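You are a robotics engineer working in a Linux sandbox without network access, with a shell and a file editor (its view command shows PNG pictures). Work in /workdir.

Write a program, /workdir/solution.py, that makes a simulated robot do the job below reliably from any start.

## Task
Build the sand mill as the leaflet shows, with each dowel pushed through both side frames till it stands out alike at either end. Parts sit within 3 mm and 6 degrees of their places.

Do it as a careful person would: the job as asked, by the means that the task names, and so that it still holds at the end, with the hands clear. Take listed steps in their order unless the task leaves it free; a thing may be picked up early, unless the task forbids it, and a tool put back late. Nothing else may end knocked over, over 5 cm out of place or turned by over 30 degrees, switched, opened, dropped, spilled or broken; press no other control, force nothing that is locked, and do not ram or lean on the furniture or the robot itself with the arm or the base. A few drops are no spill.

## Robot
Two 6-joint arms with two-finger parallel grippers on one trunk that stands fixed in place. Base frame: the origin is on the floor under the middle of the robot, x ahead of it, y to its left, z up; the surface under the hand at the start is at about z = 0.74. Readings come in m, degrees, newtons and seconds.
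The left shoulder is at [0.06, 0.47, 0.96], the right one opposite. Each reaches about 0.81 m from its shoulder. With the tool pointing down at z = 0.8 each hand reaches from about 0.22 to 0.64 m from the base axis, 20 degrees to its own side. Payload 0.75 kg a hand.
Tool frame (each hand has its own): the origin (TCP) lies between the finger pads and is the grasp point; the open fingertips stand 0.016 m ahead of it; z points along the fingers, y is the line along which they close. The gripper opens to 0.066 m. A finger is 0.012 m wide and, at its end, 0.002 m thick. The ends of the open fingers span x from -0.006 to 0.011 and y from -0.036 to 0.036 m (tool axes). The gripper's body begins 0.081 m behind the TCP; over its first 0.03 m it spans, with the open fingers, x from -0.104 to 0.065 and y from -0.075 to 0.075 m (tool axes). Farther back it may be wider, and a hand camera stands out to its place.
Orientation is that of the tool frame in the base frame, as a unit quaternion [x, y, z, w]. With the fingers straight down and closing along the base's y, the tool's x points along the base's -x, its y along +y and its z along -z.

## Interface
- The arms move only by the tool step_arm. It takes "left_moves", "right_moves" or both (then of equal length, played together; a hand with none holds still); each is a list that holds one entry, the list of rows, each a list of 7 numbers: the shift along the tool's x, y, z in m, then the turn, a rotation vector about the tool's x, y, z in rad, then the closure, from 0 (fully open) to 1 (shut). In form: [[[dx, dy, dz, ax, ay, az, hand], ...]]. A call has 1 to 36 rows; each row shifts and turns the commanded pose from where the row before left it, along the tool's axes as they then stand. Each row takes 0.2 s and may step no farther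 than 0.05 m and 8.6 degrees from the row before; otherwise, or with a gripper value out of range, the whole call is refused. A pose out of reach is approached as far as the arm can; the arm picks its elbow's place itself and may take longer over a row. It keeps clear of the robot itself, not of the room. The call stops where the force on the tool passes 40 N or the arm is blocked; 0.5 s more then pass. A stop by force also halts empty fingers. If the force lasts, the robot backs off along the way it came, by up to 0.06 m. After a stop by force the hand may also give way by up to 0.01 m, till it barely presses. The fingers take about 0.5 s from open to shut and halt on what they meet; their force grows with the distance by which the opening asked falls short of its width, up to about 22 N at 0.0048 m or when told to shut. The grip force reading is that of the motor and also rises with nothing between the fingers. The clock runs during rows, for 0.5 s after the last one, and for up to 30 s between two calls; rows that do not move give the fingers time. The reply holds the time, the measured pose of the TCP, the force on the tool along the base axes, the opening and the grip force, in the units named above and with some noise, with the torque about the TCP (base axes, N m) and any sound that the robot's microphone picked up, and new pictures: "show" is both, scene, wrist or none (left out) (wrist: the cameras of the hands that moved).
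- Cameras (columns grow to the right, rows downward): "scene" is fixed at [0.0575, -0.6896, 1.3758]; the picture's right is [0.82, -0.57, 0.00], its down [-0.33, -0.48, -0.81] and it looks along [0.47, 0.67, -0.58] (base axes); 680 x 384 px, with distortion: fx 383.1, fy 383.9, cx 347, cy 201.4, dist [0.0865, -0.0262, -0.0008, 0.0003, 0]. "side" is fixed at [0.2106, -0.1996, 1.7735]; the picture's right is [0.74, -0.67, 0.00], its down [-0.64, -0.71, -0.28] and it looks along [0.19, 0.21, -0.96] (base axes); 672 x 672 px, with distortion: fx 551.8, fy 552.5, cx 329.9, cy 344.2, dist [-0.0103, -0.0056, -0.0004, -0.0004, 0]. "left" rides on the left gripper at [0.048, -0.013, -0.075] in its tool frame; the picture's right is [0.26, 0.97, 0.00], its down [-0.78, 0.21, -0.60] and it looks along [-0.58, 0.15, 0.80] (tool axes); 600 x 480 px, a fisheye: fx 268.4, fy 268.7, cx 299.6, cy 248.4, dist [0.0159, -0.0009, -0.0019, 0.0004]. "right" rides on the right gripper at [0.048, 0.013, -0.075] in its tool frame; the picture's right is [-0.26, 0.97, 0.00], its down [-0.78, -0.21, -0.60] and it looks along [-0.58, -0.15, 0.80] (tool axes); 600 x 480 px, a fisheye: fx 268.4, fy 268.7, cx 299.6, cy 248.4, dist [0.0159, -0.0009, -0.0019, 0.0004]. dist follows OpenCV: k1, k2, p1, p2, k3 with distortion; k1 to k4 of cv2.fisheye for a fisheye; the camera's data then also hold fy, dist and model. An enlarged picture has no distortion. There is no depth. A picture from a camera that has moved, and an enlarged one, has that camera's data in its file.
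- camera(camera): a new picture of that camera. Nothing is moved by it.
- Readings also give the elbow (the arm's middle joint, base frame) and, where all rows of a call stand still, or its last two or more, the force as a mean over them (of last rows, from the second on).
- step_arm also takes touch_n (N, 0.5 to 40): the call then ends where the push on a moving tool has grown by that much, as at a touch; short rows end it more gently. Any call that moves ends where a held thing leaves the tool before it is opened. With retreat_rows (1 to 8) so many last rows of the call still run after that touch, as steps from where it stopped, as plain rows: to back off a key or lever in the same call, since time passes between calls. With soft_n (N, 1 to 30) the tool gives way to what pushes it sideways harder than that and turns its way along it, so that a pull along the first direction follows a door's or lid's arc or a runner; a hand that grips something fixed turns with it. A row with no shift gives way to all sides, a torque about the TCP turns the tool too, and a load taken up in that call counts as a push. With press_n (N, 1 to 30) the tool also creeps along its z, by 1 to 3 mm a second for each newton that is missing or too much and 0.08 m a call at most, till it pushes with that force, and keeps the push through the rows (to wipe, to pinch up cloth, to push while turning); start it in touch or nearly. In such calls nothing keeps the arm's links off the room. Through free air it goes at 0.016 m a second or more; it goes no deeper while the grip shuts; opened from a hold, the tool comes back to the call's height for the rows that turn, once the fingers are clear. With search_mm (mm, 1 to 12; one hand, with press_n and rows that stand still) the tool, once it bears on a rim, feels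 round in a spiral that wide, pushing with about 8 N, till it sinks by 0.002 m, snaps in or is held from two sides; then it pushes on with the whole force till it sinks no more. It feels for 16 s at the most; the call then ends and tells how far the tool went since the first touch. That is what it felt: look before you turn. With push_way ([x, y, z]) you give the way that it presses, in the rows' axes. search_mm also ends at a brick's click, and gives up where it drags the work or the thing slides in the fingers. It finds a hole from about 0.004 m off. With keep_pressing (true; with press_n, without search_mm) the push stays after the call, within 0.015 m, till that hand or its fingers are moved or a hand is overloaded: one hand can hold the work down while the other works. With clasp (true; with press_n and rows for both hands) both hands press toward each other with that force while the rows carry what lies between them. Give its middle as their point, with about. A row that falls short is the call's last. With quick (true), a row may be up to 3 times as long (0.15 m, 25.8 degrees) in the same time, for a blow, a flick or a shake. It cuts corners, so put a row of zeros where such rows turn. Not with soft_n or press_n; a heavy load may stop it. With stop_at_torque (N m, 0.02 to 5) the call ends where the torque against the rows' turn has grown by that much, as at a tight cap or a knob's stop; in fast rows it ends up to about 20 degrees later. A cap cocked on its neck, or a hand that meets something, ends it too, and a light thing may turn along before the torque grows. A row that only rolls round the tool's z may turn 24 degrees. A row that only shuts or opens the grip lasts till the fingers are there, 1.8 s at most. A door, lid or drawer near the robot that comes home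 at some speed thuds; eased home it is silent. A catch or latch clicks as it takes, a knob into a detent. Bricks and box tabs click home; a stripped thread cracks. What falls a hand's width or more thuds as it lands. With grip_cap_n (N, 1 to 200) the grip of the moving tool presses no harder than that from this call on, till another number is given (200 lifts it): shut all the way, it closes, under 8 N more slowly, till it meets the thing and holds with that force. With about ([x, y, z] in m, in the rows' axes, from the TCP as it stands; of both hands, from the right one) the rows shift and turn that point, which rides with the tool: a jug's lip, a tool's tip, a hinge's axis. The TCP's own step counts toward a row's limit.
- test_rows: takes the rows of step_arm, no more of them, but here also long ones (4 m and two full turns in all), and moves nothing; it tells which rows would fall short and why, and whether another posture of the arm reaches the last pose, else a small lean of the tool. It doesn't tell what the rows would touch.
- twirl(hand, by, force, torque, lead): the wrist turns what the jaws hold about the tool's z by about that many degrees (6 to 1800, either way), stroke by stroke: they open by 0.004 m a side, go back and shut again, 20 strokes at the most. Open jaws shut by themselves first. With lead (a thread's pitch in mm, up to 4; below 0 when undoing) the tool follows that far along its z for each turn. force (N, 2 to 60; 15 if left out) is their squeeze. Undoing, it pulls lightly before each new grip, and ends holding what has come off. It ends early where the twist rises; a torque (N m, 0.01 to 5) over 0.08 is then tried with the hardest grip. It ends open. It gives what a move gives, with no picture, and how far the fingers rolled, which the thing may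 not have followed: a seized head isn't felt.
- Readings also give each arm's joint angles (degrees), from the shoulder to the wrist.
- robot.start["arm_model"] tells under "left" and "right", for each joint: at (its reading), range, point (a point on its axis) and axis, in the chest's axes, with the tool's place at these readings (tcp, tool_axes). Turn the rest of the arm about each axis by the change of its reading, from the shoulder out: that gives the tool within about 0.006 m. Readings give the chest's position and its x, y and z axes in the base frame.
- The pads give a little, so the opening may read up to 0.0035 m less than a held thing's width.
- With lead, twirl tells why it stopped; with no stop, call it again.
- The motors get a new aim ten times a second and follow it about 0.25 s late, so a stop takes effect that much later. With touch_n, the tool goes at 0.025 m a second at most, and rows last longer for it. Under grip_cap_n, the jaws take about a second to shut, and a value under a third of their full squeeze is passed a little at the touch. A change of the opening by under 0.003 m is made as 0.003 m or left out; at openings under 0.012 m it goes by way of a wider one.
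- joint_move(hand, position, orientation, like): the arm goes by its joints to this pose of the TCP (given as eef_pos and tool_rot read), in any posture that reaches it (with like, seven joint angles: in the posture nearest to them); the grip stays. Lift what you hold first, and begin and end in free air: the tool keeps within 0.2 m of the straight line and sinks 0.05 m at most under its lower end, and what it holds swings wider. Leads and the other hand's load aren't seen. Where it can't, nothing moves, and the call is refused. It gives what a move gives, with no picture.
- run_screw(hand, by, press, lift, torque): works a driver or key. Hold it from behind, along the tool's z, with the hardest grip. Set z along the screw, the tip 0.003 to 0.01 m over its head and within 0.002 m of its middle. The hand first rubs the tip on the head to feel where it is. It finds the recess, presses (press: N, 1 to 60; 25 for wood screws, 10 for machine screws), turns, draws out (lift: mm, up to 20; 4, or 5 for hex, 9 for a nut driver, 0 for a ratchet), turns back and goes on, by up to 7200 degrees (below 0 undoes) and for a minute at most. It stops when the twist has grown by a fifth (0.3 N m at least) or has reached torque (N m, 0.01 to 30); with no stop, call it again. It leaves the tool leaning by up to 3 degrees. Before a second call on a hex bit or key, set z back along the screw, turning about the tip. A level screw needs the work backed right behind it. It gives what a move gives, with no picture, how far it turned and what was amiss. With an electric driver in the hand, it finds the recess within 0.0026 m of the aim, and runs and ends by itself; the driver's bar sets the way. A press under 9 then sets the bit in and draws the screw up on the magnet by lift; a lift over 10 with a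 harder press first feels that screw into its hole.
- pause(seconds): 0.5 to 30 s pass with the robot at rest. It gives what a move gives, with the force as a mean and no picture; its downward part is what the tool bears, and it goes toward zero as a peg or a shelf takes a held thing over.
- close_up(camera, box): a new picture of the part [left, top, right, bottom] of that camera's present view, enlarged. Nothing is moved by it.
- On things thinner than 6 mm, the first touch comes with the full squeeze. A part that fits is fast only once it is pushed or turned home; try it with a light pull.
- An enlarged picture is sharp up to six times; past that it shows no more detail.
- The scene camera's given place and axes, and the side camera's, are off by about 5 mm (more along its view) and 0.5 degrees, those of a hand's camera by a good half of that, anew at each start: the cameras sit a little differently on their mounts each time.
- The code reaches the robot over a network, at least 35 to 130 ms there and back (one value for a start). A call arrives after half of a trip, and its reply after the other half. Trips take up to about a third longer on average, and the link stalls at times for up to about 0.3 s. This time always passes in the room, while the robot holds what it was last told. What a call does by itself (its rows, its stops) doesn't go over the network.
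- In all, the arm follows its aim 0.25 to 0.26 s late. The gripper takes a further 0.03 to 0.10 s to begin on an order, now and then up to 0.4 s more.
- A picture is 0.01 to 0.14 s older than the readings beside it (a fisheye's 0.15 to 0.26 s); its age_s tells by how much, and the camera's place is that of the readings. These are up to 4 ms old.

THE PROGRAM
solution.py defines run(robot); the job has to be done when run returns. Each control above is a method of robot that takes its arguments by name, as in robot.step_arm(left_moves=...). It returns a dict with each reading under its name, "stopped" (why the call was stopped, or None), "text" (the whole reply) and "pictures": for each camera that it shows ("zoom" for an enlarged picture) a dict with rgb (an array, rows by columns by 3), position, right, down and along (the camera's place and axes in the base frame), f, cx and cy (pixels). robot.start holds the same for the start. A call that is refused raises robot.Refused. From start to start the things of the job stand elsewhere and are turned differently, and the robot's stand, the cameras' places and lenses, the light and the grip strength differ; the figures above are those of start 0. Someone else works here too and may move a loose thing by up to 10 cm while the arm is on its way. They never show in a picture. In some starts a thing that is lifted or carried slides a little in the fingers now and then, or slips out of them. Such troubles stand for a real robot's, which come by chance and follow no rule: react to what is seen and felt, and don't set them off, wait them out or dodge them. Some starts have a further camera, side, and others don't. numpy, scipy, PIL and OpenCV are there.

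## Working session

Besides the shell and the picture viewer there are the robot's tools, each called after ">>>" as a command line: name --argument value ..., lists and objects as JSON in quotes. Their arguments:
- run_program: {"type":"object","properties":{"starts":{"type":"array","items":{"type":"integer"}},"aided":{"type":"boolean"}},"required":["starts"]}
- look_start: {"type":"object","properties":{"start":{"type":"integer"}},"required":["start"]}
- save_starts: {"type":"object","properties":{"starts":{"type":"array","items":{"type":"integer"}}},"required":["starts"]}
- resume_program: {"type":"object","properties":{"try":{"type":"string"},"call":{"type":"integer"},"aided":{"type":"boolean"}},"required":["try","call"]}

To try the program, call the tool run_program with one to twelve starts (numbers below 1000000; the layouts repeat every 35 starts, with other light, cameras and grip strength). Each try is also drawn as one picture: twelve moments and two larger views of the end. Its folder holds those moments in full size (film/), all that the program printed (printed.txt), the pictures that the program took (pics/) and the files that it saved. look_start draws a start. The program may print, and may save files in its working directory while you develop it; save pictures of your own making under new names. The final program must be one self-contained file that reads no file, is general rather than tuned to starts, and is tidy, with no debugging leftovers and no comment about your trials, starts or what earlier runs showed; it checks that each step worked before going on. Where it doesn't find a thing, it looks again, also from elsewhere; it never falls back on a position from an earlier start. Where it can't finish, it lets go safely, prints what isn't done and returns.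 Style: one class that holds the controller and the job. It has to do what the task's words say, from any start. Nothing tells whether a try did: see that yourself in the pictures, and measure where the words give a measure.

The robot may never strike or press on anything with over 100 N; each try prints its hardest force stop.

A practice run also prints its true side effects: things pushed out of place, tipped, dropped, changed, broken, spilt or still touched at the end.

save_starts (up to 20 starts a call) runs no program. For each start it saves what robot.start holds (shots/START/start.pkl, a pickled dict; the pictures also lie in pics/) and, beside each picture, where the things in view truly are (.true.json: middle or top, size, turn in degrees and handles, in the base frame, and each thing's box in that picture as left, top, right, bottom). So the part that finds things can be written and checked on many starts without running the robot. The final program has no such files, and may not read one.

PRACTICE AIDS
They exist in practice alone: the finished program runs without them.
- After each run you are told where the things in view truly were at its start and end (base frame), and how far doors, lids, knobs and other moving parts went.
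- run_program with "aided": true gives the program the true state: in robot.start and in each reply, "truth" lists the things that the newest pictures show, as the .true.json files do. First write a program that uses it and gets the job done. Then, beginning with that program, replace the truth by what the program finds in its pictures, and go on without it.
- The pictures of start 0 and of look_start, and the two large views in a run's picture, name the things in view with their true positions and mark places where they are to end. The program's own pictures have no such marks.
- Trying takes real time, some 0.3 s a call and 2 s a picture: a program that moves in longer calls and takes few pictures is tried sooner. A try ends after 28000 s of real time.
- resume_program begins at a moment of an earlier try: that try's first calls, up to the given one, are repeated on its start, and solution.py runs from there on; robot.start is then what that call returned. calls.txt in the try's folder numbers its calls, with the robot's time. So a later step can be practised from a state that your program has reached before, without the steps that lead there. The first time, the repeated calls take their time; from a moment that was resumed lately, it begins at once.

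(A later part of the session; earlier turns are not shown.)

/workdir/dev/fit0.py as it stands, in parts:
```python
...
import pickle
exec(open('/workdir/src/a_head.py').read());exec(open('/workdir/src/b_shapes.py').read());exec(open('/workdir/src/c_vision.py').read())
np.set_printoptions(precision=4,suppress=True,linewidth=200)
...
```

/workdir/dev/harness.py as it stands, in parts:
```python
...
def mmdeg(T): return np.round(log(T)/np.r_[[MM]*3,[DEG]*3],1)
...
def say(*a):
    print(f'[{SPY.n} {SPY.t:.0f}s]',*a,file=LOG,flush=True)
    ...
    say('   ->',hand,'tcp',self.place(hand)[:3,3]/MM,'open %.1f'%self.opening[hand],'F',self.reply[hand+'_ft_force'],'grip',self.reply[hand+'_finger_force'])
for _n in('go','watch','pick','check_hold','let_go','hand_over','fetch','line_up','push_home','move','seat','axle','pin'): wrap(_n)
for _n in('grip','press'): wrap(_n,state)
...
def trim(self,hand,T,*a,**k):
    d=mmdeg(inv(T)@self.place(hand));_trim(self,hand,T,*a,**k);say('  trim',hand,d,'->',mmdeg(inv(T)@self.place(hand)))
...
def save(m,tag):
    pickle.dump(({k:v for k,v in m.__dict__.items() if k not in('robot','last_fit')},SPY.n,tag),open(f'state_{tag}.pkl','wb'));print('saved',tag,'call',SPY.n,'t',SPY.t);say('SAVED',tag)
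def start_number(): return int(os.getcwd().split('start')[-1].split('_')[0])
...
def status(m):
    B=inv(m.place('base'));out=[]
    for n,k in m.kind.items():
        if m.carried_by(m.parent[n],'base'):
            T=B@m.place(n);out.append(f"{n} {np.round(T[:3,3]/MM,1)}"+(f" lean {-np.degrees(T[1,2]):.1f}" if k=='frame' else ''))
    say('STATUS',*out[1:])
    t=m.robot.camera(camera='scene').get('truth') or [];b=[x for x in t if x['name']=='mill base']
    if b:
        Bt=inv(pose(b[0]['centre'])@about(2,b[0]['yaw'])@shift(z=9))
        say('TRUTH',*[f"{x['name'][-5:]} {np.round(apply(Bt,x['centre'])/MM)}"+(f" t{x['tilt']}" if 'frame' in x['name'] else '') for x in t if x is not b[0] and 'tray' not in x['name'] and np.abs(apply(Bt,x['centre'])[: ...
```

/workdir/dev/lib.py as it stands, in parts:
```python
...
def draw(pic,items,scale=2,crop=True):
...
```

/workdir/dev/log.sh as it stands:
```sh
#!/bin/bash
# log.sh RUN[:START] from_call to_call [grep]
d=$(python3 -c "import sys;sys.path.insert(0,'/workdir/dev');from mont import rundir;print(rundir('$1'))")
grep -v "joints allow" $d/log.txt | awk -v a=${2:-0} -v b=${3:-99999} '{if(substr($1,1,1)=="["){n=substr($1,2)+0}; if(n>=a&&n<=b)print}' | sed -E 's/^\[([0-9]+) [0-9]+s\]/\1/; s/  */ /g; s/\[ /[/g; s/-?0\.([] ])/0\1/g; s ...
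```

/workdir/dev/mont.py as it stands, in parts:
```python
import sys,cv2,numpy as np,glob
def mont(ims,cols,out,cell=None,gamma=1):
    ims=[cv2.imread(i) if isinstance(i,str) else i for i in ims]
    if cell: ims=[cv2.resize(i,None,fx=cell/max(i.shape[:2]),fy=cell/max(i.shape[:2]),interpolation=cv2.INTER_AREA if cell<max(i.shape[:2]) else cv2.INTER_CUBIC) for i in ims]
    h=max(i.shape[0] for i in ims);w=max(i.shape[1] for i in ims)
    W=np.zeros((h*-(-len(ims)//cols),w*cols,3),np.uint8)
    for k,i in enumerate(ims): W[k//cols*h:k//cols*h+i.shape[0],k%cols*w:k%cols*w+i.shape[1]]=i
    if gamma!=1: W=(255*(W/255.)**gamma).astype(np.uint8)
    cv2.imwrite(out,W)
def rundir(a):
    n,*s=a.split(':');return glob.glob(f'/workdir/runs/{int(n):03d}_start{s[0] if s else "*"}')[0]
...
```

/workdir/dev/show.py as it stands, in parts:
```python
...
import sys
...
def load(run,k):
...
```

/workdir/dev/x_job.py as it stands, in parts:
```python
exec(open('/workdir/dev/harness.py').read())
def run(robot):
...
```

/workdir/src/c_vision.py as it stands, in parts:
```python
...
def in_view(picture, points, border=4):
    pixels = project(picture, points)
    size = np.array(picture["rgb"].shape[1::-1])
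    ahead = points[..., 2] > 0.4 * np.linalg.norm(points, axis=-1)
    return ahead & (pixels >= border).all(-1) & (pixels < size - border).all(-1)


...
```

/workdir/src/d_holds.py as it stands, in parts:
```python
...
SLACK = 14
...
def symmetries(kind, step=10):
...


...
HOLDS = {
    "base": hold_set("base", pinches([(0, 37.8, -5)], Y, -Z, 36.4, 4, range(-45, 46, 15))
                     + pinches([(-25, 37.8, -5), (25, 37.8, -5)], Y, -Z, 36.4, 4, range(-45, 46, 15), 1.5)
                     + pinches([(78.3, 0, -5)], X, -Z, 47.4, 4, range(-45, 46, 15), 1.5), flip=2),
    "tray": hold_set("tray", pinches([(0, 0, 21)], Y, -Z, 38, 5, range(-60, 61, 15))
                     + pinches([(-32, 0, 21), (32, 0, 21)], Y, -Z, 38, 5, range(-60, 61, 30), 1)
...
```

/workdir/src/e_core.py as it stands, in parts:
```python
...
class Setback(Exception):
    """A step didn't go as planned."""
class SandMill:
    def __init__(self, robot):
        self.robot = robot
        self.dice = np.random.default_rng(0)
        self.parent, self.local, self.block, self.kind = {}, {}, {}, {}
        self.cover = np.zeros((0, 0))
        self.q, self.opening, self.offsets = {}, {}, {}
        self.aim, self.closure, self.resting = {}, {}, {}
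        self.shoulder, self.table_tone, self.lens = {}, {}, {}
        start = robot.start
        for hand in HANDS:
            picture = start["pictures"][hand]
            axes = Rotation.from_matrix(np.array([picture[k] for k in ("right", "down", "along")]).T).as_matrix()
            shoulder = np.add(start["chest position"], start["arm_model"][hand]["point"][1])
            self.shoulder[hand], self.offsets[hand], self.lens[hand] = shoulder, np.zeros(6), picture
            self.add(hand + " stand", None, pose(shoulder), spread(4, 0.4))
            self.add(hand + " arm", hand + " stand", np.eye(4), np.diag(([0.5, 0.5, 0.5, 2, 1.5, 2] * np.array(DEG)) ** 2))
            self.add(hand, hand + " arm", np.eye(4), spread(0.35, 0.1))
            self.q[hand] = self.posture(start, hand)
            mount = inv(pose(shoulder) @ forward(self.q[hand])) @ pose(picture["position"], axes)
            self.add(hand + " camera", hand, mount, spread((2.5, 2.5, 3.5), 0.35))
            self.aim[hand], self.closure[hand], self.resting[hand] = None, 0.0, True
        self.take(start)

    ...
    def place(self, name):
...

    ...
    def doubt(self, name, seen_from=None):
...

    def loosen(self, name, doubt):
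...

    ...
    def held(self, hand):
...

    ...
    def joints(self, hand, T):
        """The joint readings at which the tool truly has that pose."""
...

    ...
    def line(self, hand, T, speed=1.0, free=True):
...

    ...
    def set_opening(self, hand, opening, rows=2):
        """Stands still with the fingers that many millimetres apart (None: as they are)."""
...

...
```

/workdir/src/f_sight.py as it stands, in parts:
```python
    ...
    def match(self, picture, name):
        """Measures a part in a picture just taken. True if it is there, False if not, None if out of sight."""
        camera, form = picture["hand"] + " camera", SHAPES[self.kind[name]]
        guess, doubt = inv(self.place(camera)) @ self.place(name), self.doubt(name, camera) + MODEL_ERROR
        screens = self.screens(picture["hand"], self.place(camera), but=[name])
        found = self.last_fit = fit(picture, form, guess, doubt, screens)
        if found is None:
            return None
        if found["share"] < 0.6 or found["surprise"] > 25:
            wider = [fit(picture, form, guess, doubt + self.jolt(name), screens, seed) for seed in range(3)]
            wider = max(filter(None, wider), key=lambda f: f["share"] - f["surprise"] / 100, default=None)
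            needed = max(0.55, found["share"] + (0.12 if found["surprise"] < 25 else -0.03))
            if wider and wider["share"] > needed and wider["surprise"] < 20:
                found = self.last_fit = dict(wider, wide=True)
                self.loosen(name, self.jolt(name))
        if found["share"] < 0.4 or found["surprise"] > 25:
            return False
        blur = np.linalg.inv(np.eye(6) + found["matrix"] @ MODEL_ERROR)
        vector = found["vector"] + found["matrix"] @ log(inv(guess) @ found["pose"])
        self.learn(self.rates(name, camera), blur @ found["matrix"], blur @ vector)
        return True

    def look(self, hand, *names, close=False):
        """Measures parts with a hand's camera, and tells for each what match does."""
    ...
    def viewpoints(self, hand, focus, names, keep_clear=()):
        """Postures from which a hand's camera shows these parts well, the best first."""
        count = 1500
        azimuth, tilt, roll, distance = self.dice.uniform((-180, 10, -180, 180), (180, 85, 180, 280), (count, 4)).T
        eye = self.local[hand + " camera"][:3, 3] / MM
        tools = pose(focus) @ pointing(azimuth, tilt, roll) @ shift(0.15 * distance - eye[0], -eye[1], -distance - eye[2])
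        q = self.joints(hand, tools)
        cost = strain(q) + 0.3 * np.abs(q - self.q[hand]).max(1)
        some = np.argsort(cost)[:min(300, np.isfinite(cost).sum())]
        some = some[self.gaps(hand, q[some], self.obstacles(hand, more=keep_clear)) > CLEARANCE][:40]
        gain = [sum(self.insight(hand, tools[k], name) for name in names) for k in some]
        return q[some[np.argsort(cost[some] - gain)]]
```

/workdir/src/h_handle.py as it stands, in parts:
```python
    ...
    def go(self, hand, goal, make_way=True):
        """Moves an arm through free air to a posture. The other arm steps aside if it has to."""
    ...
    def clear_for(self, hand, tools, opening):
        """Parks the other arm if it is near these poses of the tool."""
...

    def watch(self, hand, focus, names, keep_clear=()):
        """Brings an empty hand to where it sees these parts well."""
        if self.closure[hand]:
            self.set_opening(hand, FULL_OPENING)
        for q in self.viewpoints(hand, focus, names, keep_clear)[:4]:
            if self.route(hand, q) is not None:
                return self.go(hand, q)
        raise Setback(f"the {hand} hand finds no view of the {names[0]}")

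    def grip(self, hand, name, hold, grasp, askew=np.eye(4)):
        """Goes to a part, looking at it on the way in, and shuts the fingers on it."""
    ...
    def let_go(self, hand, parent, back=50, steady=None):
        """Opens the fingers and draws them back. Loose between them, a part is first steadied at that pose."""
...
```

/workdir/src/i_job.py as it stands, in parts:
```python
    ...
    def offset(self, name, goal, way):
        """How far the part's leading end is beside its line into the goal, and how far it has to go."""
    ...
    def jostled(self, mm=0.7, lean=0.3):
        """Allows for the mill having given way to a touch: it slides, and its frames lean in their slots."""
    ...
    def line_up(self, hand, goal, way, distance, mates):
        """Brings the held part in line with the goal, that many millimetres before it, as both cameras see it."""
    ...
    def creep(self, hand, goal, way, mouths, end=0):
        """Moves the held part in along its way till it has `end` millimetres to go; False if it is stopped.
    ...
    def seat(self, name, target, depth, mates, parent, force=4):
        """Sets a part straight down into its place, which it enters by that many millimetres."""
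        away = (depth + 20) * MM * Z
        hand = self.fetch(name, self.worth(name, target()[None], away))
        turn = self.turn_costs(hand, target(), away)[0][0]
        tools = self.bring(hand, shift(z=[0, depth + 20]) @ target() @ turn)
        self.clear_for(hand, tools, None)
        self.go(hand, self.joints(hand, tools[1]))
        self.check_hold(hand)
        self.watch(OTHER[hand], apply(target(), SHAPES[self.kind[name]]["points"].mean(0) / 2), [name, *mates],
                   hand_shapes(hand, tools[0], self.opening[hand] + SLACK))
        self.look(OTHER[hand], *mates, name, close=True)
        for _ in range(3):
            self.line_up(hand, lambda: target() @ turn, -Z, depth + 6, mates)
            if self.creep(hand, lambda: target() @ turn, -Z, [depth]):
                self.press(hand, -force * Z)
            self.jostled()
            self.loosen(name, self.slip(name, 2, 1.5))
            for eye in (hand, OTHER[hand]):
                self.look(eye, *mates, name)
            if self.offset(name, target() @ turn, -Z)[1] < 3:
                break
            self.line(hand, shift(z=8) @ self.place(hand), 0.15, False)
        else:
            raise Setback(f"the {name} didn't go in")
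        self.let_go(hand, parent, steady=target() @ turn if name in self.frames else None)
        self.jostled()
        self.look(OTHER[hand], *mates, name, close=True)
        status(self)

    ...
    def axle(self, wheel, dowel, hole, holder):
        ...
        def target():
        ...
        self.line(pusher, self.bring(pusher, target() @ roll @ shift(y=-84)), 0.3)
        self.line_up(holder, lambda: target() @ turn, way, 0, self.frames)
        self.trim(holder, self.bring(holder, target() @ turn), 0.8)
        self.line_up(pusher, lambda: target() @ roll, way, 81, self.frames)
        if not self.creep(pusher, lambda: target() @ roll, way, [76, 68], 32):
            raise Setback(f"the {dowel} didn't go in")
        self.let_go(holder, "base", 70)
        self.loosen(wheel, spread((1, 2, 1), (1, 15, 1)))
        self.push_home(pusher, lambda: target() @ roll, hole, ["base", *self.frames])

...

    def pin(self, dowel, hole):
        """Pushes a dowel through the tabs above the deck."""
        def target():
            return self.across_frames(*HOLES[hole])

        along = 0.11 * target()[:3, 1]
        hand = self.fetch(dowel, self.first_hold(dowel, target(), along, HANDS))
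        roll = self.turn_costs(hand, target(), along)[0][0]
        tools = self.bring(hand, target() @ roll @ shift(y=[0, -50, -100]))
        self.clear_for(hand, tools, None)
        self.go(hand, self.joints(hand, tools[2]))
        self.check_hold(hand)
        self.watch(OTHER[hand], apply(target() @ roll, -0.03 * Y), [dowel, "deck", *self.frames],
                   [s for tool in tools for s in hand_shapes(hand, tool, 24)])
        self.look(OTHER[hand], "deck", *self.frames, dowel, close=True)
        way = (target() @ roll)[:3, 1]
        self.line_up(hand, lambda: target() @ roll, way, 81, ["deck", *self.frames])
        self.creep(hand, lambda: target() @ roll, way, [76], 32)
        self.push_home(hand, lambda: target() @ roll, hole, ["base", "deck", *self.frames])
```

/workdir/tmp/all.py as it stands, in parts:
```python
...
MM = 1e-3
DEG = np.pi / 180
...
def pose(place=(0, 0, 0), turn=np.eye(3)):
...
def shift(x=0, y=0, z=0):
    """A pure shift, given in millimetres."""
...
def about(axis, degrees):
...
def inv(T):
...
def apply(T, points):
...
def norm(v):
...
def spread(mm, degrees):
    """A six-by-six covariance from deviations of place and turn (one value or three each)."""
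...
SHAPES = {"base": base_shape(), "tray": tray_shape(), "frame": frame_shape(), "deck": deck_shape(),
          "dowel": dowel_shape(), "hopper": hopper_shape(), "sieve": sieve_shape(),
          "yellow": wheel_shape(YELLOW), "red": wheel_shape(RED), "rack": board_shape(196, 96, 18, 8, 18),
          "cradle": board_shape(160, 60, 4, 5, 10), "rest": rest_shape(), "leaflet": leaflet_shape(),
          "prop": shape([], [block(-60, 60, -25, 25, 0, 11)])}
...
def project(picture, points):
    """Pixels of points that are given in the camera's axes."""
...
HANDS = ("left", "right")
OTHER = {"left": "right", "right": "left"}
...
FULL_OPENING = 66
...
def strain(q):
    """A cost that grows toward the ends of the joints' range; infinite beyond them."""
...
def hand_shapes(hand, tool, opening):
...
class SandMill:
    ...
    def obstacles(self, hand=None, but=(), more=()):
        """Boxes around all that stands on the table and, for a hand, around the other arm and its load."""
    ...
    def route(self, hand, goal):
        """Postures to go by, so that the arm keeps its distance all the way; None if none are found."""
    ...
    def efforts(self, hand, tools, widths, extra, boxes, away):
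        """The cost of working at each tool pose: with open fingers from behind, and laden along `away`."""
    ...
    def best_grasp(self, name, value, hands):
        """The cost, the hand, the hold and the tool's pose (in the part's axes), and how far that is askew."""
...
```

View /workdir/tmp/a.png

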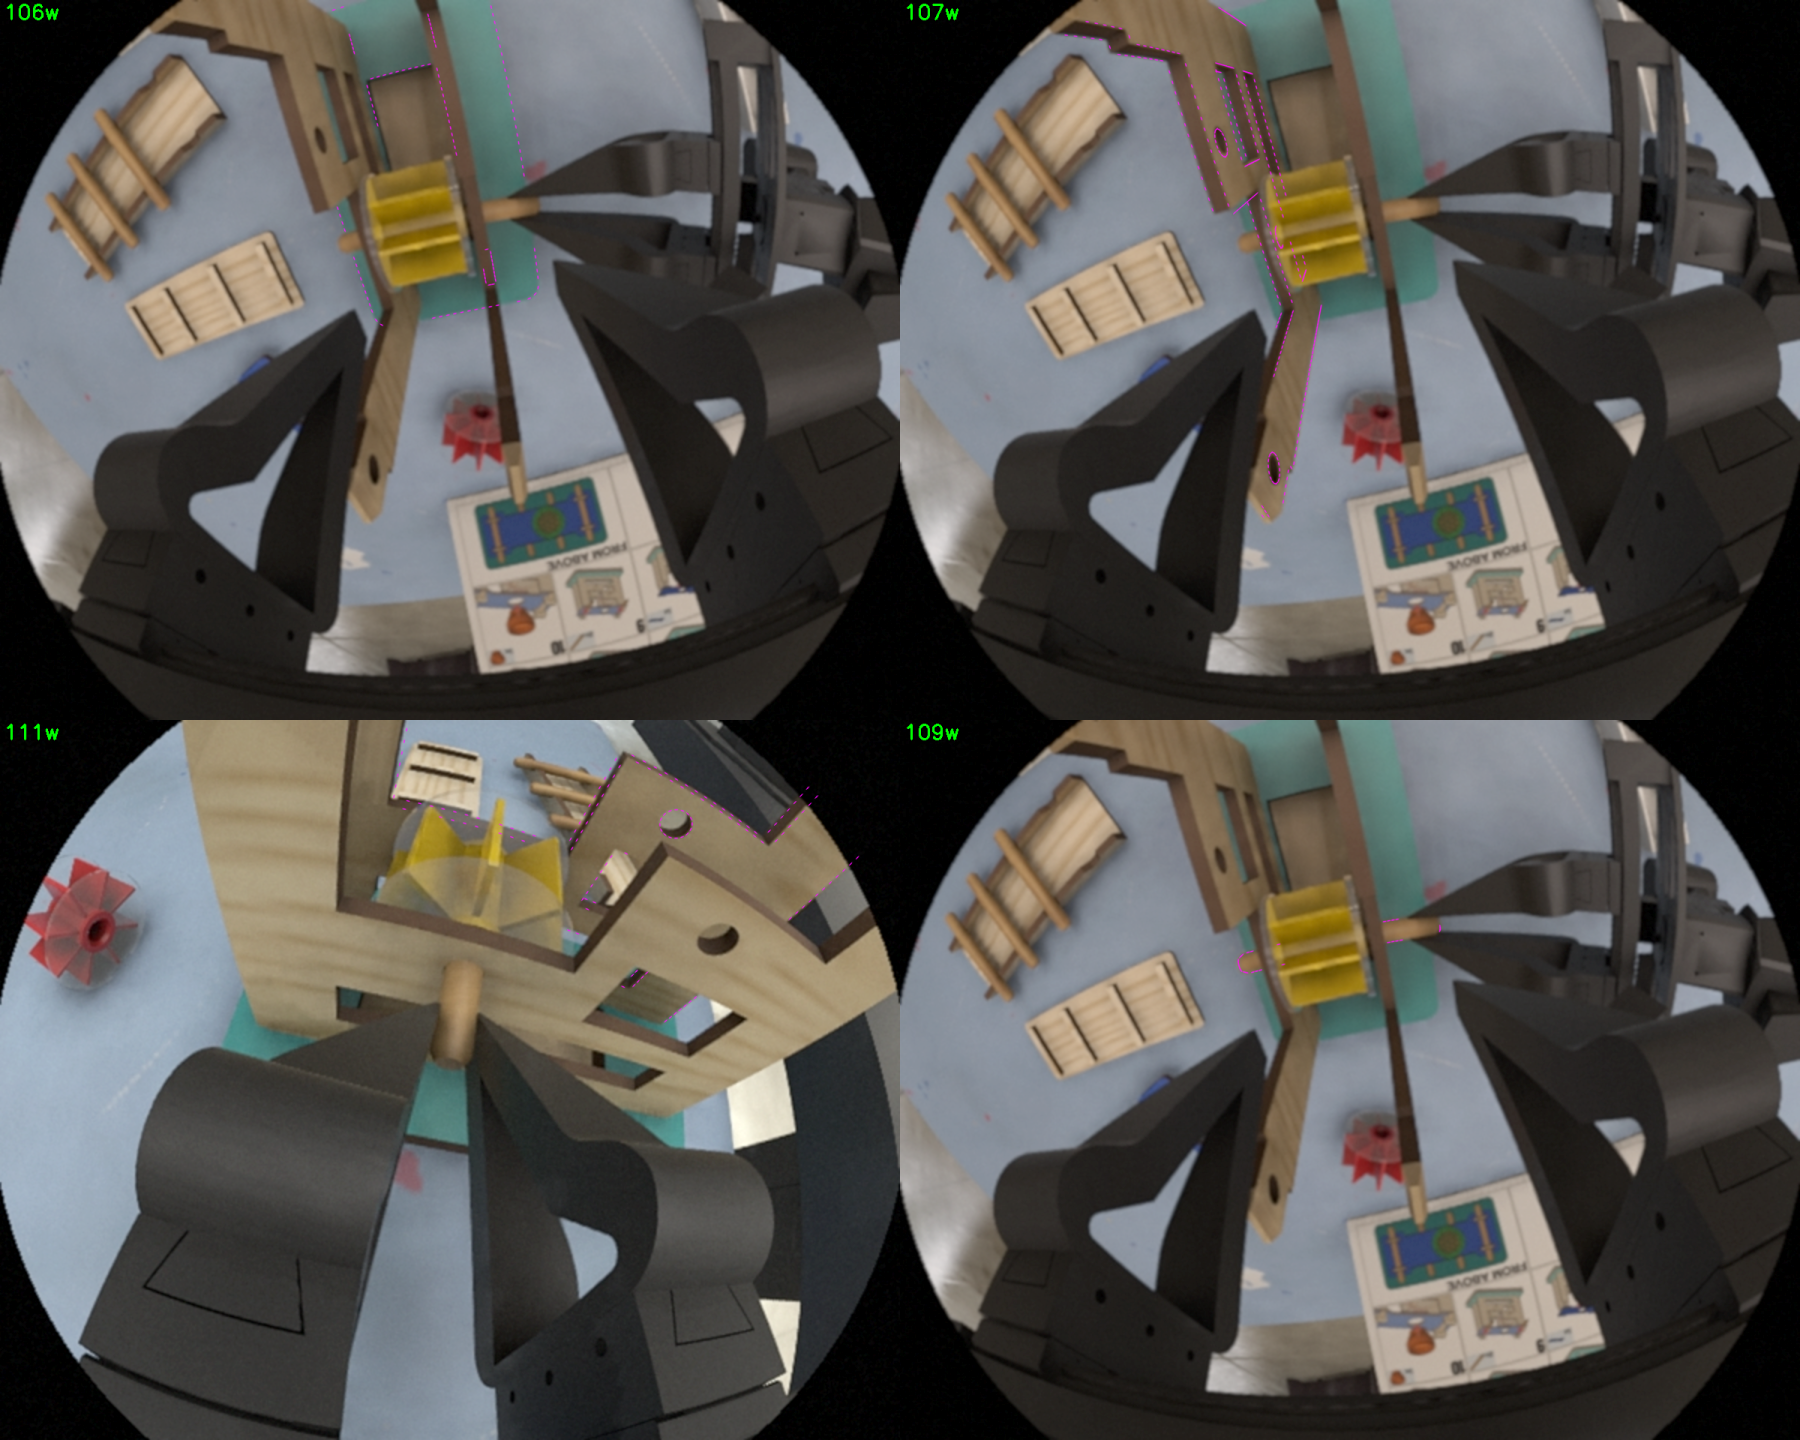

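```bash
cd /workdir && python3 - <<'E'
p='src/c_vision.py';s=open(p).read()
s=s.replace("> 0.4 * np.linalg.norm(points, axis=-1)","> 0.49 * norm(points)")
open(p,'w').write(s)
p='src/f_sight.py';s=open(p).read()
s=s.replace('if found["share"] < 0.4 or found["surprise"] > 25:\n            return False','if found["share"] < 0.3 or found["surprise"] > 25:\n            return False')
s=s.replace('''        q = self.joints(hand, tools)
        cost = strain(q)''','''        tools[0] = self.place(hand)
        q = self.joints(hand, tools)
        cost = strain(q)''')
open(p,'w').write(s)
p='src/d_holds.py';s=open(p).read()
s+='''# The pose of the tool whose shut fingertips touch the middle of a dowel's end.
FINGERTIP = shift(y=-48) @ pose(turn=HOLDS["dowel"]["tool"][0, :3, :3]) @ shift(-8, 0, -16)
'''
open(p,'w').write(s)
p='src/e_core.py';s=open(p).read()
s=s.replace("self.shoulder, self.table_tone, self.lens = {}, {}, {}","self.shoulder, self.table_tone, self.lens = {}, {}, {}\n        self.frames, self.fitted = [], {}")
open(p,'w').write(s)
p='src/h_handle.py';s=open(p).read()
s=s.replace('''            if self.route(hand, q) is not None:
''','''            if np.allclose(q, self.q[hand], atol=DEG):
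                return
            if self.route(hand, q) is not None:
''')
open(p,'w').write(s)
p='src/i_job.py';s=open(p).read()
a=s.index('        self.push_home(pusher');b=s.index('    def pin(')
s=s[:a]+'''        self.fitted[wheel] = target
        self.push_home(pusher, target, roll, ["base", *self.frames])

    def push_home(self, hand, target, roll, mates):
        """Pushes a dowel on till its tip is through the far frame, and lets go of it."""
        def goal():
            return target() @ roll

        name, way = self.held(hand), goal()[:3, 1]
        for attempt in range(7):
            self.jostled(1.5, 2)
            self.loosen(name, spread(1, 1))
            for eye in (OTHER[hand], hand):
                self.look(eye, *mates, name)
            left = self.offset(name, goal(), way)[1]
            say('   push_home',self.offset(name, goal(), way));status(self)
            if left < 19.5:
                break
            if attempt and left > 23:
                self.line_up(hand, goal, way, 31, mates)
            self.creep(hand, goal, way, [26], 15)
        else:
            raise Setback(f"the {name} didn't go through")
        self.let_go(hand, "base", 25)
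        self.fitted[name] = target
        self.jostled(0.7, 2)
        self.loosen(name, spread((0.3, 1.5, 0.3), 0.5))
        self.settle()

    def lean(self, frame):
        return (inv(self.place("base")) @ self.place(frame))[1, 2] / DEG

    def off_centre(self, dowel):
        return (inv(self.fitted[dowel]()) @ self.place(dowel))[1, 3] / MM

    def vagueness(self, name):
        """How far, in millimetres, a fitted part's ends may be from where they are thought to be in the mill."""
        kind = self.kind[name]
        scale = np.repeat([1, norm(SHAPES[kind]["points"]).max()], 3)
        if HOLDS[kind]["axis"] is not None:
            scale[3 + HOLDS[kind]["axis"]] = 0
        return np.sqrt((np.diag(self.doubt(name, "base")) * scale ** 2).max()) / MM

    def examine(self, *names):
        """Measures fitted parts against the base, from new places as long as one of them is in doubt."""
        for hand in HANDS:
            self.look(hand, "base", *names)
        for hand in HANDS * 2 + (None,):
            vague = [name for name in names if self.vagueness(name) > 0.8]
            say('   vague',[(n,round(self.vagueness(n),2)) for n in names])
            if not vague:
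                return
            if hand is None:
                raise Setback(f"the {vague[0]} isn't where it was put")
            self.watch(hand, apply(self.place("base"), 0.07 * Z), ["base", *vague])
            self.look(hand, "base", *names, close=True)

    def nudge(self, dowel):
        """Pushes a dowel by its end, with shut fingertips, till it stands out alike. Gripped, it would bind."""
        sign = -np.sign(self.off_centre(dowel))
        way, turns = sign * self.fitted[dowel]()[:3, 1], symmetries("dowel")
        poses = turns[(self.fitted[dowel]() @ turns)[:, :3, 1] @ way > 0] @ FINGERTIP
        start = pose(-abs(self.off_centre(dowel)) * MM * way) @ self.fitted[dowel]()
        cost = {hand: self.efforts(hand, start @ poses, -SLACK, 0, self.obstacles(but=[dowel]), 0.025 * way)
                for hand in HANDS}
        hand = min(HANDS, key=lambda h: cost[h].min())
        if np.isinf(cost[hand].min()):
            raise Setback(f"the end of the {dowel} is out of reach")
        tip = poses[cost[hand].argmin()]

        def tool(to_go):
            return pose(-to_go * MM * way) @ self.fitted[dowel]() @ tip

        left = -sign * self.off_centre(dowel)
        self.clear_for(hand, np.array([tool(left + 25), tool(0)]), 0)
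        self.set_opening(hand, 0)
        self.go(hand, self.joints(hand, tool(left + 22)))
        self.watch(OTHER[hand], self.place(dowel)[:3, 3], [dowel, *self.frames], hand_shapes(hand, tool(0), 0))
        for eye in (OTHER[hand], hand):
            self.look(eye, "base", *self.frames, dowel)
        self.trim(hand, tool(-sign * self.off_centre(dowel) + 4), 1.0)
        for _ in range(10):
            left = -sign * self.off_centre(dowel)
            say('   nudge left',left,mmdeg(inv(tool(left))@self.place(hand)))
            if left < 0.8:
                break
            self.line(hand, tool(max(left - 10, 0)), 0.1, False)
            pushed = max((self.place(hand) - tool(left))[:3, 3] @ way, 0)
            self.local[dowel] = inv(self.place("base")) @ pose(pushed * way) @ self.place(dowel)
            self.jostled(0.4, min(2.5, 0.5 + 400 * pushed))
            self.loosen(dowel, spread((0.2, 1.5, 0.2), 0.2))
            self.look(OTHER[hand], "base", *self.frames, dowel)
        self.line(hand, tool(22), 0.3)
        self.jostled(0.3, 2)

    def straighten(self, names):
        """Takes hold of the handiest of these parts of the leaning mill, and stands it upright."""
        plans = {name: self.best_grasp(name, dict.fromkeys(HANDS, 0), HANDS) for name in names}
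        name = min(names, key=lambda n: plans[n][0])
        cost, hand, hold, grasp, askew = plans[name]
        if np.isinf(cost):
            raise Setback(f"the leaning {name} is out of reach")
        self.clear_for(hand, self.place(name) @ grasp @ shift(z=[0, -60]), FULL_OPENING)
        self.grip(hand, name, hold, grasp, askew)
        upright = self.place("base") @ shift(z=140) if name == "deck" else self.fitted[name]()
        self.let_go(hand, "base", steady=upright @ about(2, 180 * ((inv(upright) @ self.place(name))[0, 0] < 0)))
        self.jostled(0.7, 2.5)

    def settle(self):
        """Sees to it that the frames stand upright and the dowels stand out alike."""
        dowels = [name for name in self.fitted if self.kind[name] == "dowel"]
        for _ in range(10):
            self.examine(*(name for name in self.fitted if self.kind[name] in ("frame", "deck", "dowel")))
            status(self)
            leaning = [name for name in self.frames if abs(self.lean(name)) > 1.3]
            worst = max(dowels, key=lambda name: abs(self.off_centre(name)), default=None)
            uneven = np.ptp([self.lean(name) for name in self.frames]) > 1.5
            if worst and abs(self.off_centre(worst)) > (6 if uneven and leaning else 1.6):
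                self.nudge(worst)
            elif leaning:
                self.straighten(["deck"] if "deck" in self.fitted else leaning)
            else:
                return
        raise Setback("the mill doesn't come straight")

'''+s[b:]
s=s.replace('''self.push_home(hand, lambda: target() @ roll, hole, ["base", "deck", *self.frames])''','''self.push_home(hand, target, roll, ["base", "deck", *self.frames])''')
s=s.replace('''        self.jostled()
        self.look(OTHER[hand], *mates, name, close=True)
        status(self)
''','''        self.fitted[name] = target
        self.jostled(0.7, 1.5)
        self.look(OTHER[hand], *mates, name, close=True)
        if all(frame in self.fitted for frame in self.frames):
            self.settle()
''')
open(p,'w').write(s)
p='dev/harness.py';s=open(p).read()
s=s.replace("'push_home','move'","'push_home','nudge','straighten','settle','examine','move'")
s=s.replace("""pickle.dump(({k:v for k,v in m.__dict__.items() if k not in('robot','last_fit')}""","""pickle.dump(({k:v for k,v in m.__dict__.items() if k not in('robot','last_fit','fitted')}""")
s=s.replace("say('STATUS',*out[1:])","say('STATUS',*out)")
open(p,'w').write(s)
E
python3 - <<'E'
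exec(open('/workdir/dev/lib.py').read())
print(apply(FINGERTIP,np.array([[9,0,16],[-2,0,16],[0,0,0]])*MM)/MM)
E
python3 dev/build.py dev/x_job.py
```

```text
[[  0.     -47.4554   0.8387]
 [  0.     -53.4464  -8.3867]
 [  0.     -65.7758   2.0049]]
1689 lines
```

>>> run_program --starts '[38,73]' --aided true

```text
start 38: the program ran to its end; ended at 475 s after 271 calls; force stops 0; side effects: sand mill yellow wheel is still touched; sand mill dowel is still touched; picture: runs/029_start38/film.png
truly, at the start (base frame, m): mill base middle [0.363, -0.075, 0.749], turned -1.0 degrees; catch tray middle [0.322, 0.147, 0.753], turned 10.0 degrees; side frame middle [0.616, 0.26, 0.836], turned -89.0 degrees; side frame middle [0.562, 0.259, 0.836], turned -89.0 degrees; paddle wheel middle [0.442, 0.037, 0.768], turned -67.0 degrees; paddle wheel middle [0.568, -0.096, 0.768], turned 69.0 degrees; dowel middle [0.269, -0.219, 0.755], turned -75.0 degrees; dowel middle [0.28, -0.261, 0.755], turned -75.0 degrees; dowel middle [0.292, -0.304, 0.755], turned -75.0 degrees; dowel middle [0.303, -0.346, 0.755], turned -75.0 degrees; top deck middle [0.524, -0.309, 0.755], turned -69.0 degrees; sand hopper middle [0.364, 0.425, 0.762], turned -180.0 degrees; sand sieve middle [0.441, 0.375, 0.75], turned -111.0 degrees; wheel cradle middle [0.405, -0.27, 0.745], turned -90.0 degrees; dowel rest middle [0.286, -0.282, 0.748], turned -75.0 degrees; deck rest middle [0.524, -0.309, 0.746], turned -69.0 degrees
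truly, at the end (base frame, m): mill base middle [0.379, -0.092, 0.749], turned -2.0 degrees; catch tray middle [0.322, 0.147, 0.753], turned 10.0 degrees; side frame middle [0.378, -0.117, 0.836], turned -2.0 degrees; side frame middle [0.38, -0.066, 0.837], turned -2.0 degrees; paddle wheel middle [0.403, -0.09, 0.814], turned 178.0 degrees; paddle wheel middle [0.568, -0.096, 0.768], turned 69.0 degrees; dowel middle [0.403, -0.031, 0.81], turned -155.0 degrees; dowel middle [0.28, -0.259, 0.755], turned -75.0 degrees; dowel middle [0.291, -0.301, 0.755], turned -75.0 degrees; dowel middle [0.303, -0.343, 0.755], turned -75.0 degrees; top deck middle [0.524, -0.309, 0.755], turned -69.0 degrees; sand hopper middle [0.364, 0.425, 0.762], turned -180.0 degrees; sand sieve middle [0.441, 0.375, 0.75], turned -111.0 degrees; wheel cradle middle [0.405, -0.27, 0.745], turned -90.0 degrees; dowel rest middle [0.286, -0.281, 0.748], turned -75.0 degrees; deck rest middle [0.524, -0.309, 0.746], turned -69.0 degrees
saved init call 10 t 30.9
saved wheels call 18 t 40.6
saved yellow call 42 t 79.7
saved f1 call 77 t 130.5
saved f2 call 128 t 202.3
FAILED Setback("the dowel 1 didn't go in")

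start 73: the program ran to its end; ended at 331 s after 209 calls; force stops 0; side effects: sand mill yellow wheel is still touched; sand mill dowel is still touched; picture: runs/029_start73/film.png
truly, at the start (base frame, m): mill base middle [0.363, -0.075, 0.749], turned -1.0 degrees; catch tray middle [0.322, 0.147, 0.753], turned 10.0 degrees; side frame middle [0.616, 0.261, 0.836], turned -89.0 degrees; side frame middle [0.562, 0.259, 0.836], turned -89.0 degrees; paddle wheel middle [0.441, 0.037, 0.768], turned -67.0 degrees; paddle wheel middle [0.568, -0.096, 0.768], turned 69.0 degrees; dowel middle [0.269, -0.219, 0.755], turned -75.0 degrees; dowel middle [0.28, -0.261, 0.755], turned -75.0 degrees; dowel middle [0.292, -0.304, 0.755], turned -75.0 degrees; dowel middle [0.303, -0.346, 0.755], turned -75.0 degrees; top deck middle [0.524, -0.309, 0.755], turned -69.0 degrees; sand hopper middle [0.364, 0.425, 0.762], turned -180.0 degrees; sand sieve middle [0.441, 0.375, 0.75], turned -111.0 degrees; dowel rest middle [0.286, -0.282, 0.748], turned -75.0 degrees; wheel cradle middle [0.405, -0.27, 0.745], turned -90.0 degrees; deck rest middle [0.524, -0.309, 0.746], turned -69.0 degrees
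truly, at the end (base frame, m): mill base middle [0.368, -0.078, 0.749], turned -1.0 degrees; catch tray middle [0.322, 0.147, 0.753], turned 10.0 degrees; side frame middle [0.367, -0.103, 0.836], turned -1.0 degrees; side frame middle [0.368, -0.056, 0.836], turned -1.0 degrees; paddle wheel middle [0.391, -0.08, 0.813], turned -1.0 degrees; paddle wheel middle [0.568, -0.096, 0.768], turned 69.0 degrees; dowel middle [0.398, -0.005, 0.812], turned -9.0 degrees; dowel middle [0.28, -0.262, 0.755], turned -75.0 degrees; dowel middle [0.292, -0.304, 0.755], turned -75.0 degrees; dowel middle [0.304, -0.347, 0.755], turned -75.0 degrees; top deck middle [0.524, -0.309, 0.755], turned -69.0 degrees; sand hopper middle [0.364, 0.425, 0.762], turned -180.0 degrees; sand sieve middle [0.441, 0.375, 0.75], turned -111.0 degrees; wheel cradle middle [0.405, -0.27, 0.745], turned -90.0 degrees; dowel rest middle [0.286, -0.282, 0.748], turned -75.0 degrees; deck rest middle [0.524, -0.309, 0.746], turned -69.0 degrees
saved init call 11 t 31.7
saved wheels call 19 t 40.8
saved yellow call 40 t 73.6
saved f1 call 78 t 129.2
saved f2 call 119 t 193.6
FAILED Setback("the dowel 1 didn't go in")
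```

```bash
cd /workdir && dev/log.sh 29:38 120 300 "creep|lined|line_up|TRUTH|STATUS|vague|dowel|False|trim|straighten|pair" | awk 'NR<12 || NR>24' | head -100
```

```text
121 trim left [-0.3 0.6 0.9 0.2 0.2 -0.2] -> [-0.7 0.1 0.3 0.2 0 0.4]
127 vague [('frame 2', (0.48)), ('frame 1', (0.43))]
127 STATUS frame 1 [0.2 -24.8 -0.4] lean 0.1 frame 2 [-0.1 25.1 -0.4] lean 0.1
128 TRUTH frame [0 -25. 78.] t0 frame [0 25. 78.] t0
128 axle yellow dowel 1 low axle right
128 fetch dowel 1
128 pick right dowel 1 6
130 grip right dowel 1 6
133 m59 p45 r dowel 1 0.77 n109 s2 [1.3 1.2 -0.9 0 0.1 0.6]
134 m60 p46 rz dowel 1 0.82 n112 s7 [-0.4 0.4 0.4 0 0 0 ]
137 m61 p47 r dowel 1 0.79 n109 s7 [0.3 -0.5 -0.7 -0.1 0.1 0 ]
184 lined up 0.96 ((1.04), (47.68))
185 creep 43.0 -> 42.5 aside 0.7 [-0.3, -0.7, 1.3]
186 creep 39.5 -> 39.8 aside 0.9 [0.6, 0.3, 0.9]
187 creep 36.8 -> 36.3 aside 0.5 [0.1, 0.5, 0.7]
188 creep 33.3 -> 35.0 aside 0.9 [-1.5, -2.2, -0.1]
189 creep 21.0 -> 21.3 aside 0.9 [-0.4, 1.3, 2.0]
190 creep 7.3 -> 7.7 aside 0.7 [0.6, 1.1, 1.1]
191 creep 0.0 -> -0.5 aside 1.1 [-0.7, -0.2, 0.6]
192 line_up right 0 ['frame 1', 'frame 2']
195 lined up 0.95 ((0.72), (-0.38))
197 trim right [0.8 -0.5 0.3 0 -0.4 -0.2] -> [-0.4 0.2 0.4 -0.1 -0.1 0.1]
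197 line_up left 81 ['frame 1', 'frame 2']
199 m91 p65 r dowel 1 0.86 n84 s24 [-0.6 -2.8 0.4 -0.3 -0.1 1. ]
200 m94 p66 l dowel 1 0.87 n87 s6 [0.3 -0.5 0.1 0.2 0.1 0.6]
200 lined up 1.57 ((0.98), (83.52))
201 creep 79.0 -> 78.5 aside 0.3 [-0.1, 0.1, -2.3]
202 creep 75.5 -> 76.9 aside 1.5 [-2.1, 2.1, 1.2]
203 creep 78.0 -> 77.0 aside 0.8 [2.6, -2.1, -1.9]
204 creep 74.0 -> 74.9 aside 1.2 [-2.2, 1.5, 1.8]
205 creep 71.9 -> 73.1 aside 0.7 [-0.8, 1.0, -0.5]
206 creep 70.1 -> 70.2 aside 0.8 [-1.8, 2.6, 2.3]
207 creep 67.2 -> 66.8 aside 0.1 [-1.2, 1.5, 1.4]
208 creep 63.8 -> 64.8 aside 1.1 [-2.5, 3.4, 2.5]
209 creep 61.8 -> 63.7 aside 2.0 [-2.2, 4.1, 2.8]
210 creep 49.7 -> 56.8 aside 9.1 [-2.5, 7.0, 3.3]
211 creep 42.8 -> 53.2 aside 12.7 [-3.6, 9.9, 2.9]
212 creep 39.2 -> 51.8 aside 14.2 [-4.2, 9.6, 2.6]
213 creep 37.8 -> 51.0 aside 14.7 [-2.1, 9.9, 0.6]
214 creep 34.0 -> 48.6 aside 17.4 [-3.3, 10.8, 1.7]
215 creep 34.6 -> 49.0 aside 16.6 [-1.8, 8.7, -2.8]
216 creep 32.0 -> 46.9 aside 18.4 [-2.8, 10.9, 1.4]
217 creep 32.9 -> 46.7 aside 18.4 [-0.9, 9.1, -3.8]
218 creep 29.7 -> 45.6 aside 18.8 [-2.7, 12.4, 1.6]
219 creep 32.0 -> 45.8 aside 18.4 [0.8, 6.8, -4.7]
220 creep 29.0 -> 44.9 aside 19.6 [-2.6, 10.9, 1.2]
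221 creep 26.0 -> 43.3 aside 21.1 [-4.1, 12.6, 1.8]
222 creep 32.0 -> 44.9 aside 18.3 [4.0, 3.5, -3.7]
223 creep 29.0 -> 45.0 aside 18.8 [-1.2, 10.0, -4.5]
224 creep 26.0 -> 43.3 aside 20.6 [-2.5, 11.2, -0.2]
225 creep 32.0 -> 45.5 aside 17.8 [3.8, 4.8, -5.3]
226 creep 29.0 -> 45.0 aside 18.0 [-1.9, 9.7, -1.4]
227 creep 26.0 -> 42.9 aside 20.4 [-4.0, 12.3, 1.1]
228 creep 32.0 -> 45.3 aside 17.5 [3.4, 2.9, -4.4]
229 creep 29.0 -> 44.3 aside 18.0 [-3.2, 11.6, 2.2]
230 creep 26.0 -> 42.8 aside 20.0 [-1.4, 11.3, 1.0]
231 creep 32.0 -> 44.8 aside 17.9 [4.0, 3.7, -5.2]
232 creep 29.0 -> 44.7 aside 17.5 [0.9, 8.3, -5.1]
233 creep 26.0 -> 43.7 aside 19.5 [-3.5, 11.6, 1.7]
234 creep 32.0 -> 45.4 aside 17.0 [3.3, 4.1, -5.5]
235 creep 29.0 -> 45.1 aside 17.3 [-1.7, 9.8, -2.1]
236 creep 26.0 -> 43.4 aside 19.5 [-3.5, 10.6, 1.9]
237 creep 32.0 -> 45.0 aside 17.2 [4.1, 5.3, -4.7]
238 creep 29.0 -> 44.9 aside 16.9 [-1.6, 9.6, -1.9]
239 creep 26.0 -> 43.0 aside 19.4 [-2.5, 12.4, 3.1]
240 creep 32.0 -> 44.9 aside 17.4 [3.7, 3.1, -4.9]
241 creep 29.0 -> 44.5 aside 17.2 [-3.8, 11.7, 0.9]
242 creep 26.0 -> 42.5 aside 19.6 [-3.8, 11.0, 0.8]
243 creep 32.0 -> 45.1 aside 16.6 [4.3, 3.2, -5.7]
244 creep 29.0 -> 44.8 aside 16.6 [-2.6, 10.6, -0.6]
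245 creep 26.0 -> 43.0 aside 19.0 [-2.7, 11.6, 0.8]
246 creep 32.0 -> 44.9 aside 16.8 [3.2, 2.9, -5.1]
247 creep 29.0 -> 44.3 aside 16.8 [-3.4, 10.6, 0.0]
248 creep 26.0 -> 42.7 aside 19.0 [-2.1, 12.0, 1.5]
249 creep 32.0 -> 44.5 aside 16.5 [3.9, 2.8, -4.3]
250 creep 29.0 -> 44.1 aside 16.6 [-2.4, 11.0, 0.0]
251 creep 26.0 -> 42.6 aside 18.7 [-3.7, 12.2, 1.3]
252 creep 32.0 -> 44.7 aside 16.2 [3.0, 3.9, -4.7]
253 creep 29.0 -> 44.2 aside 16.1 [-2.2, 10.3, 0.6]
254 creep 26.0 -> 42.4 aside 19.1 [-4.5, 11.4, 1.1]
255 creep 32.0 -> 44.5 aside 16.5 [3.4, 3.0, -5.7]
256 creep 29.0 -> 44.3 aside 16.7 [-1.0, 9.6, -4.1]
257 creep 26.0 -> 41.8 aside 18.9 [-3.3, 10.9, -0.3]
258 creep 32.0 -> 44.1 aside 16.6 [4.3, 3.4, -5.2]
259 creep 29.0 -> 43.7 aside 16.7 [-0.1, 8.2, -4.5]
260 creep 26.0 -> 42.3 aside 18.3 [-2.1, 12.9, 1.2]
261 creep 32.0 -> 43.9 aside 16.1 [3.5, 3.4, -5.4]
262 creep 29.0 -> 43.8 aside 16.4 [-1.7, 8.5, -3.8]
263 creep 26.0 -> 41.5 aside 18.8 [-2.8, 10.7, 1.4]
264 creep 32.0 -> 43.9 aside 15.9 [3.5, 4.1, -5.1]
265 creep 29.0 -> 43.7 aside 16.3 [-2.4, 9.0, -2.4]
266 creep 26.0 -> 42.3 aside 18.2 [-2.9, 10.2, 1.6]
267 creep 32.0 -> 44.2 aside 15.9 [2.6, 3.6, -4.0]
268 creep 29.0 -> 43.2 aside 16.3 [-2.1, 8.9, 0.8]
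269 creep 32.0 -> 43.9 aside 15.2 [0.3, 7.6, -3.6]
270 creep 29.0 -> 43.0 aside 16.5 [-1.9, 9.0, -1.1]
271 creep 26.0 -> 42.0 aside 17.5 [-2.8, 11.1, 1.2]
<run_path>.Setback: the dowel 1 didn't go in
```

```bash
cd /workdir && dev/log.sh 29:73 180 300 "creep|lined|line_up|TRUTH|STATUS|vague|dowel|False|trim|straighten|pair|yellow" | head -60
```

```text
180 m87 p63 l yellow 0.90 n25 s2 [0.3 0 0.7 -0.1 -0.2 -0.1]
181 m90 p64 r yellow 0.87 n86 s5 [-0.3 -0.1 -0.7 0 0.2 0 ]
181 lined up 1.28 ((1.71), (45.70))
182 creep 45.7 -> 46.2 aside 0.8 [4.9, 4.5, -1.0]
183 creep 43.0 -> 43.2 aside 0.9 [1.1, 0.6, 0.9]
184 creep 40.2 -> 39.6 aside 0.9 [0.9, 1.2, 1.7]
185 creep 36.6 -> 35.5 aside 1.3 [-1.5, -2.4, -0.6]
186 creep 21.5 -> 20.6 aside 1.0 [0.5, 1.1, -0.2]
187 creep 6.6 -> 6.0 aside 1.3 [0.1, 0.6, 0.6]
188 creep 0.0 -> -0.3 aside 1.2 [0.7, -0.1, 2.1]
189 line_up right 0 ['frame 1', 'frame 2']
191 m93 p65 l yellow 0.64 n46 s5 [0.2 0.2 1.3 -0.2 -0.4 0.1]
192 m96 p66 r yellow 0.76 n84 s6 [0.1 0.1 -0.6 0.1 0.3 0.1]
192 lined up 1.39 ((0.95), (-1.75))
195 trim right [0.9 -2.4 -0.4 -0.5 0.2 -0.5] -> [0.5 0.4 -0.2 0 0.1 0 ]
195 line_up left 81 ['frame 1', 'frame 2']
197 m99 p67 r dowel 1 0.87 n71 s18 [0.2 -1.1 0.6 -1. 0 1. ]
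198 m102 p68 l dowel 1 0.86 n96 s8 [0.2 0.7 0.2 0.3 0 -0.5]
198 lined up 1.33 ((1.01), (81.66))
199 creep 78.7 -> 78.5 aside 0.3 [-1.3, 1.2, 0.2]
200 creep 75.5 -> 75.6 aside 0.8 [-1.7, 1.7, 1.5]
201 creep 72.6 -> 72.6 aside 0.3 [-2.1, 2.8, 1.4]
202 creep 69.6 -> 72.0 aside 1.5 [-1.7, 4.4, 1.2]
203 creep 66.0 -> 69.6 aside 3.4 [-2.7, 4.3, 0.2]
204 creep 66.6 -> 69.6 aside 3.5 [0.4, 2.8, -0.2]
205 creep 63.6 -> 68.7 aside 5.6 [-2.4, 4.8, 1.7]
206 creep 59.7 -> 67.2 aside 8.5 [-3.6, 7.1, 1.5]
207 creep 64.2 -> 68.0 aside 6.5 [2.5, 1.2, 0.1]
208 creep 62.0 -> 67.7 aside 6.6 [-1.2, 5.0, -0.3]
209 creep 58.7 -> 66.9 aside 8.7 [-3.1, 6.2, 1.4]
<run_path>.Setback: the dowel 1 didn't go in
```

```bash
cd /workdir && cat > tmp/q4.py <<'E'
import sys
sys.argv=['x']
exec(open('/workdir/dev/show.py').read().split("if __name__")[0])
ims=[]
for run,ks in(('29:73',((99,98),(102,101))),('29:38',((91,90),(94,93)))):
    r=rundir(run)
    for kd,kf in ks:
        M,p,scr=load(r,kd);F,_,scf=load(r,kf);print(M['name'],F['name'])
        tip=project(p,apply(M['pose'],np.array([[0,.048,0],[0,-.048,0]])));hole=project(p,apply(F['pose'],np.array([25,0,55])*MM))
        t=tip[np.argmin(norm(tip-hole))];c=(t*6).astype(int)
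        for items in([],[(SHAPES['dowel'],M['pose'],scr),(SHAPES['frame'],F['pose'],scf)]):
            im=draw(p,items,6,False);ims.append(im[c[1]-220:c[1]+220,c[0]-220:c[0]+220].copy())
        rel=inv(F['pose'])@M['pose'];print((apply(rel,np.array([[0,.048,0],[0,-.048,0]]))/MM).round(1))
mont(ims,4,'/workdir/tmp/a.png',440,.8)
E
python3 tmp/q4.py
```

```text
dowel 1 frame 2
[[ 27.8   9.   56.3]
 [ 25.2 104.9  55.2]]
dowel 1 frame 2
[[ 27.4   8.   55.8]
 [ 25.7 104.   55.8]]
dowel 1 frame 2
[[ 24.3  10.2  55. ]
 [ 22.  106.2  53.8]]
dowel 1 frame 2
[[ 23.9  10.5  55.4]
 [ 22.1 106.5  53.4]]
```

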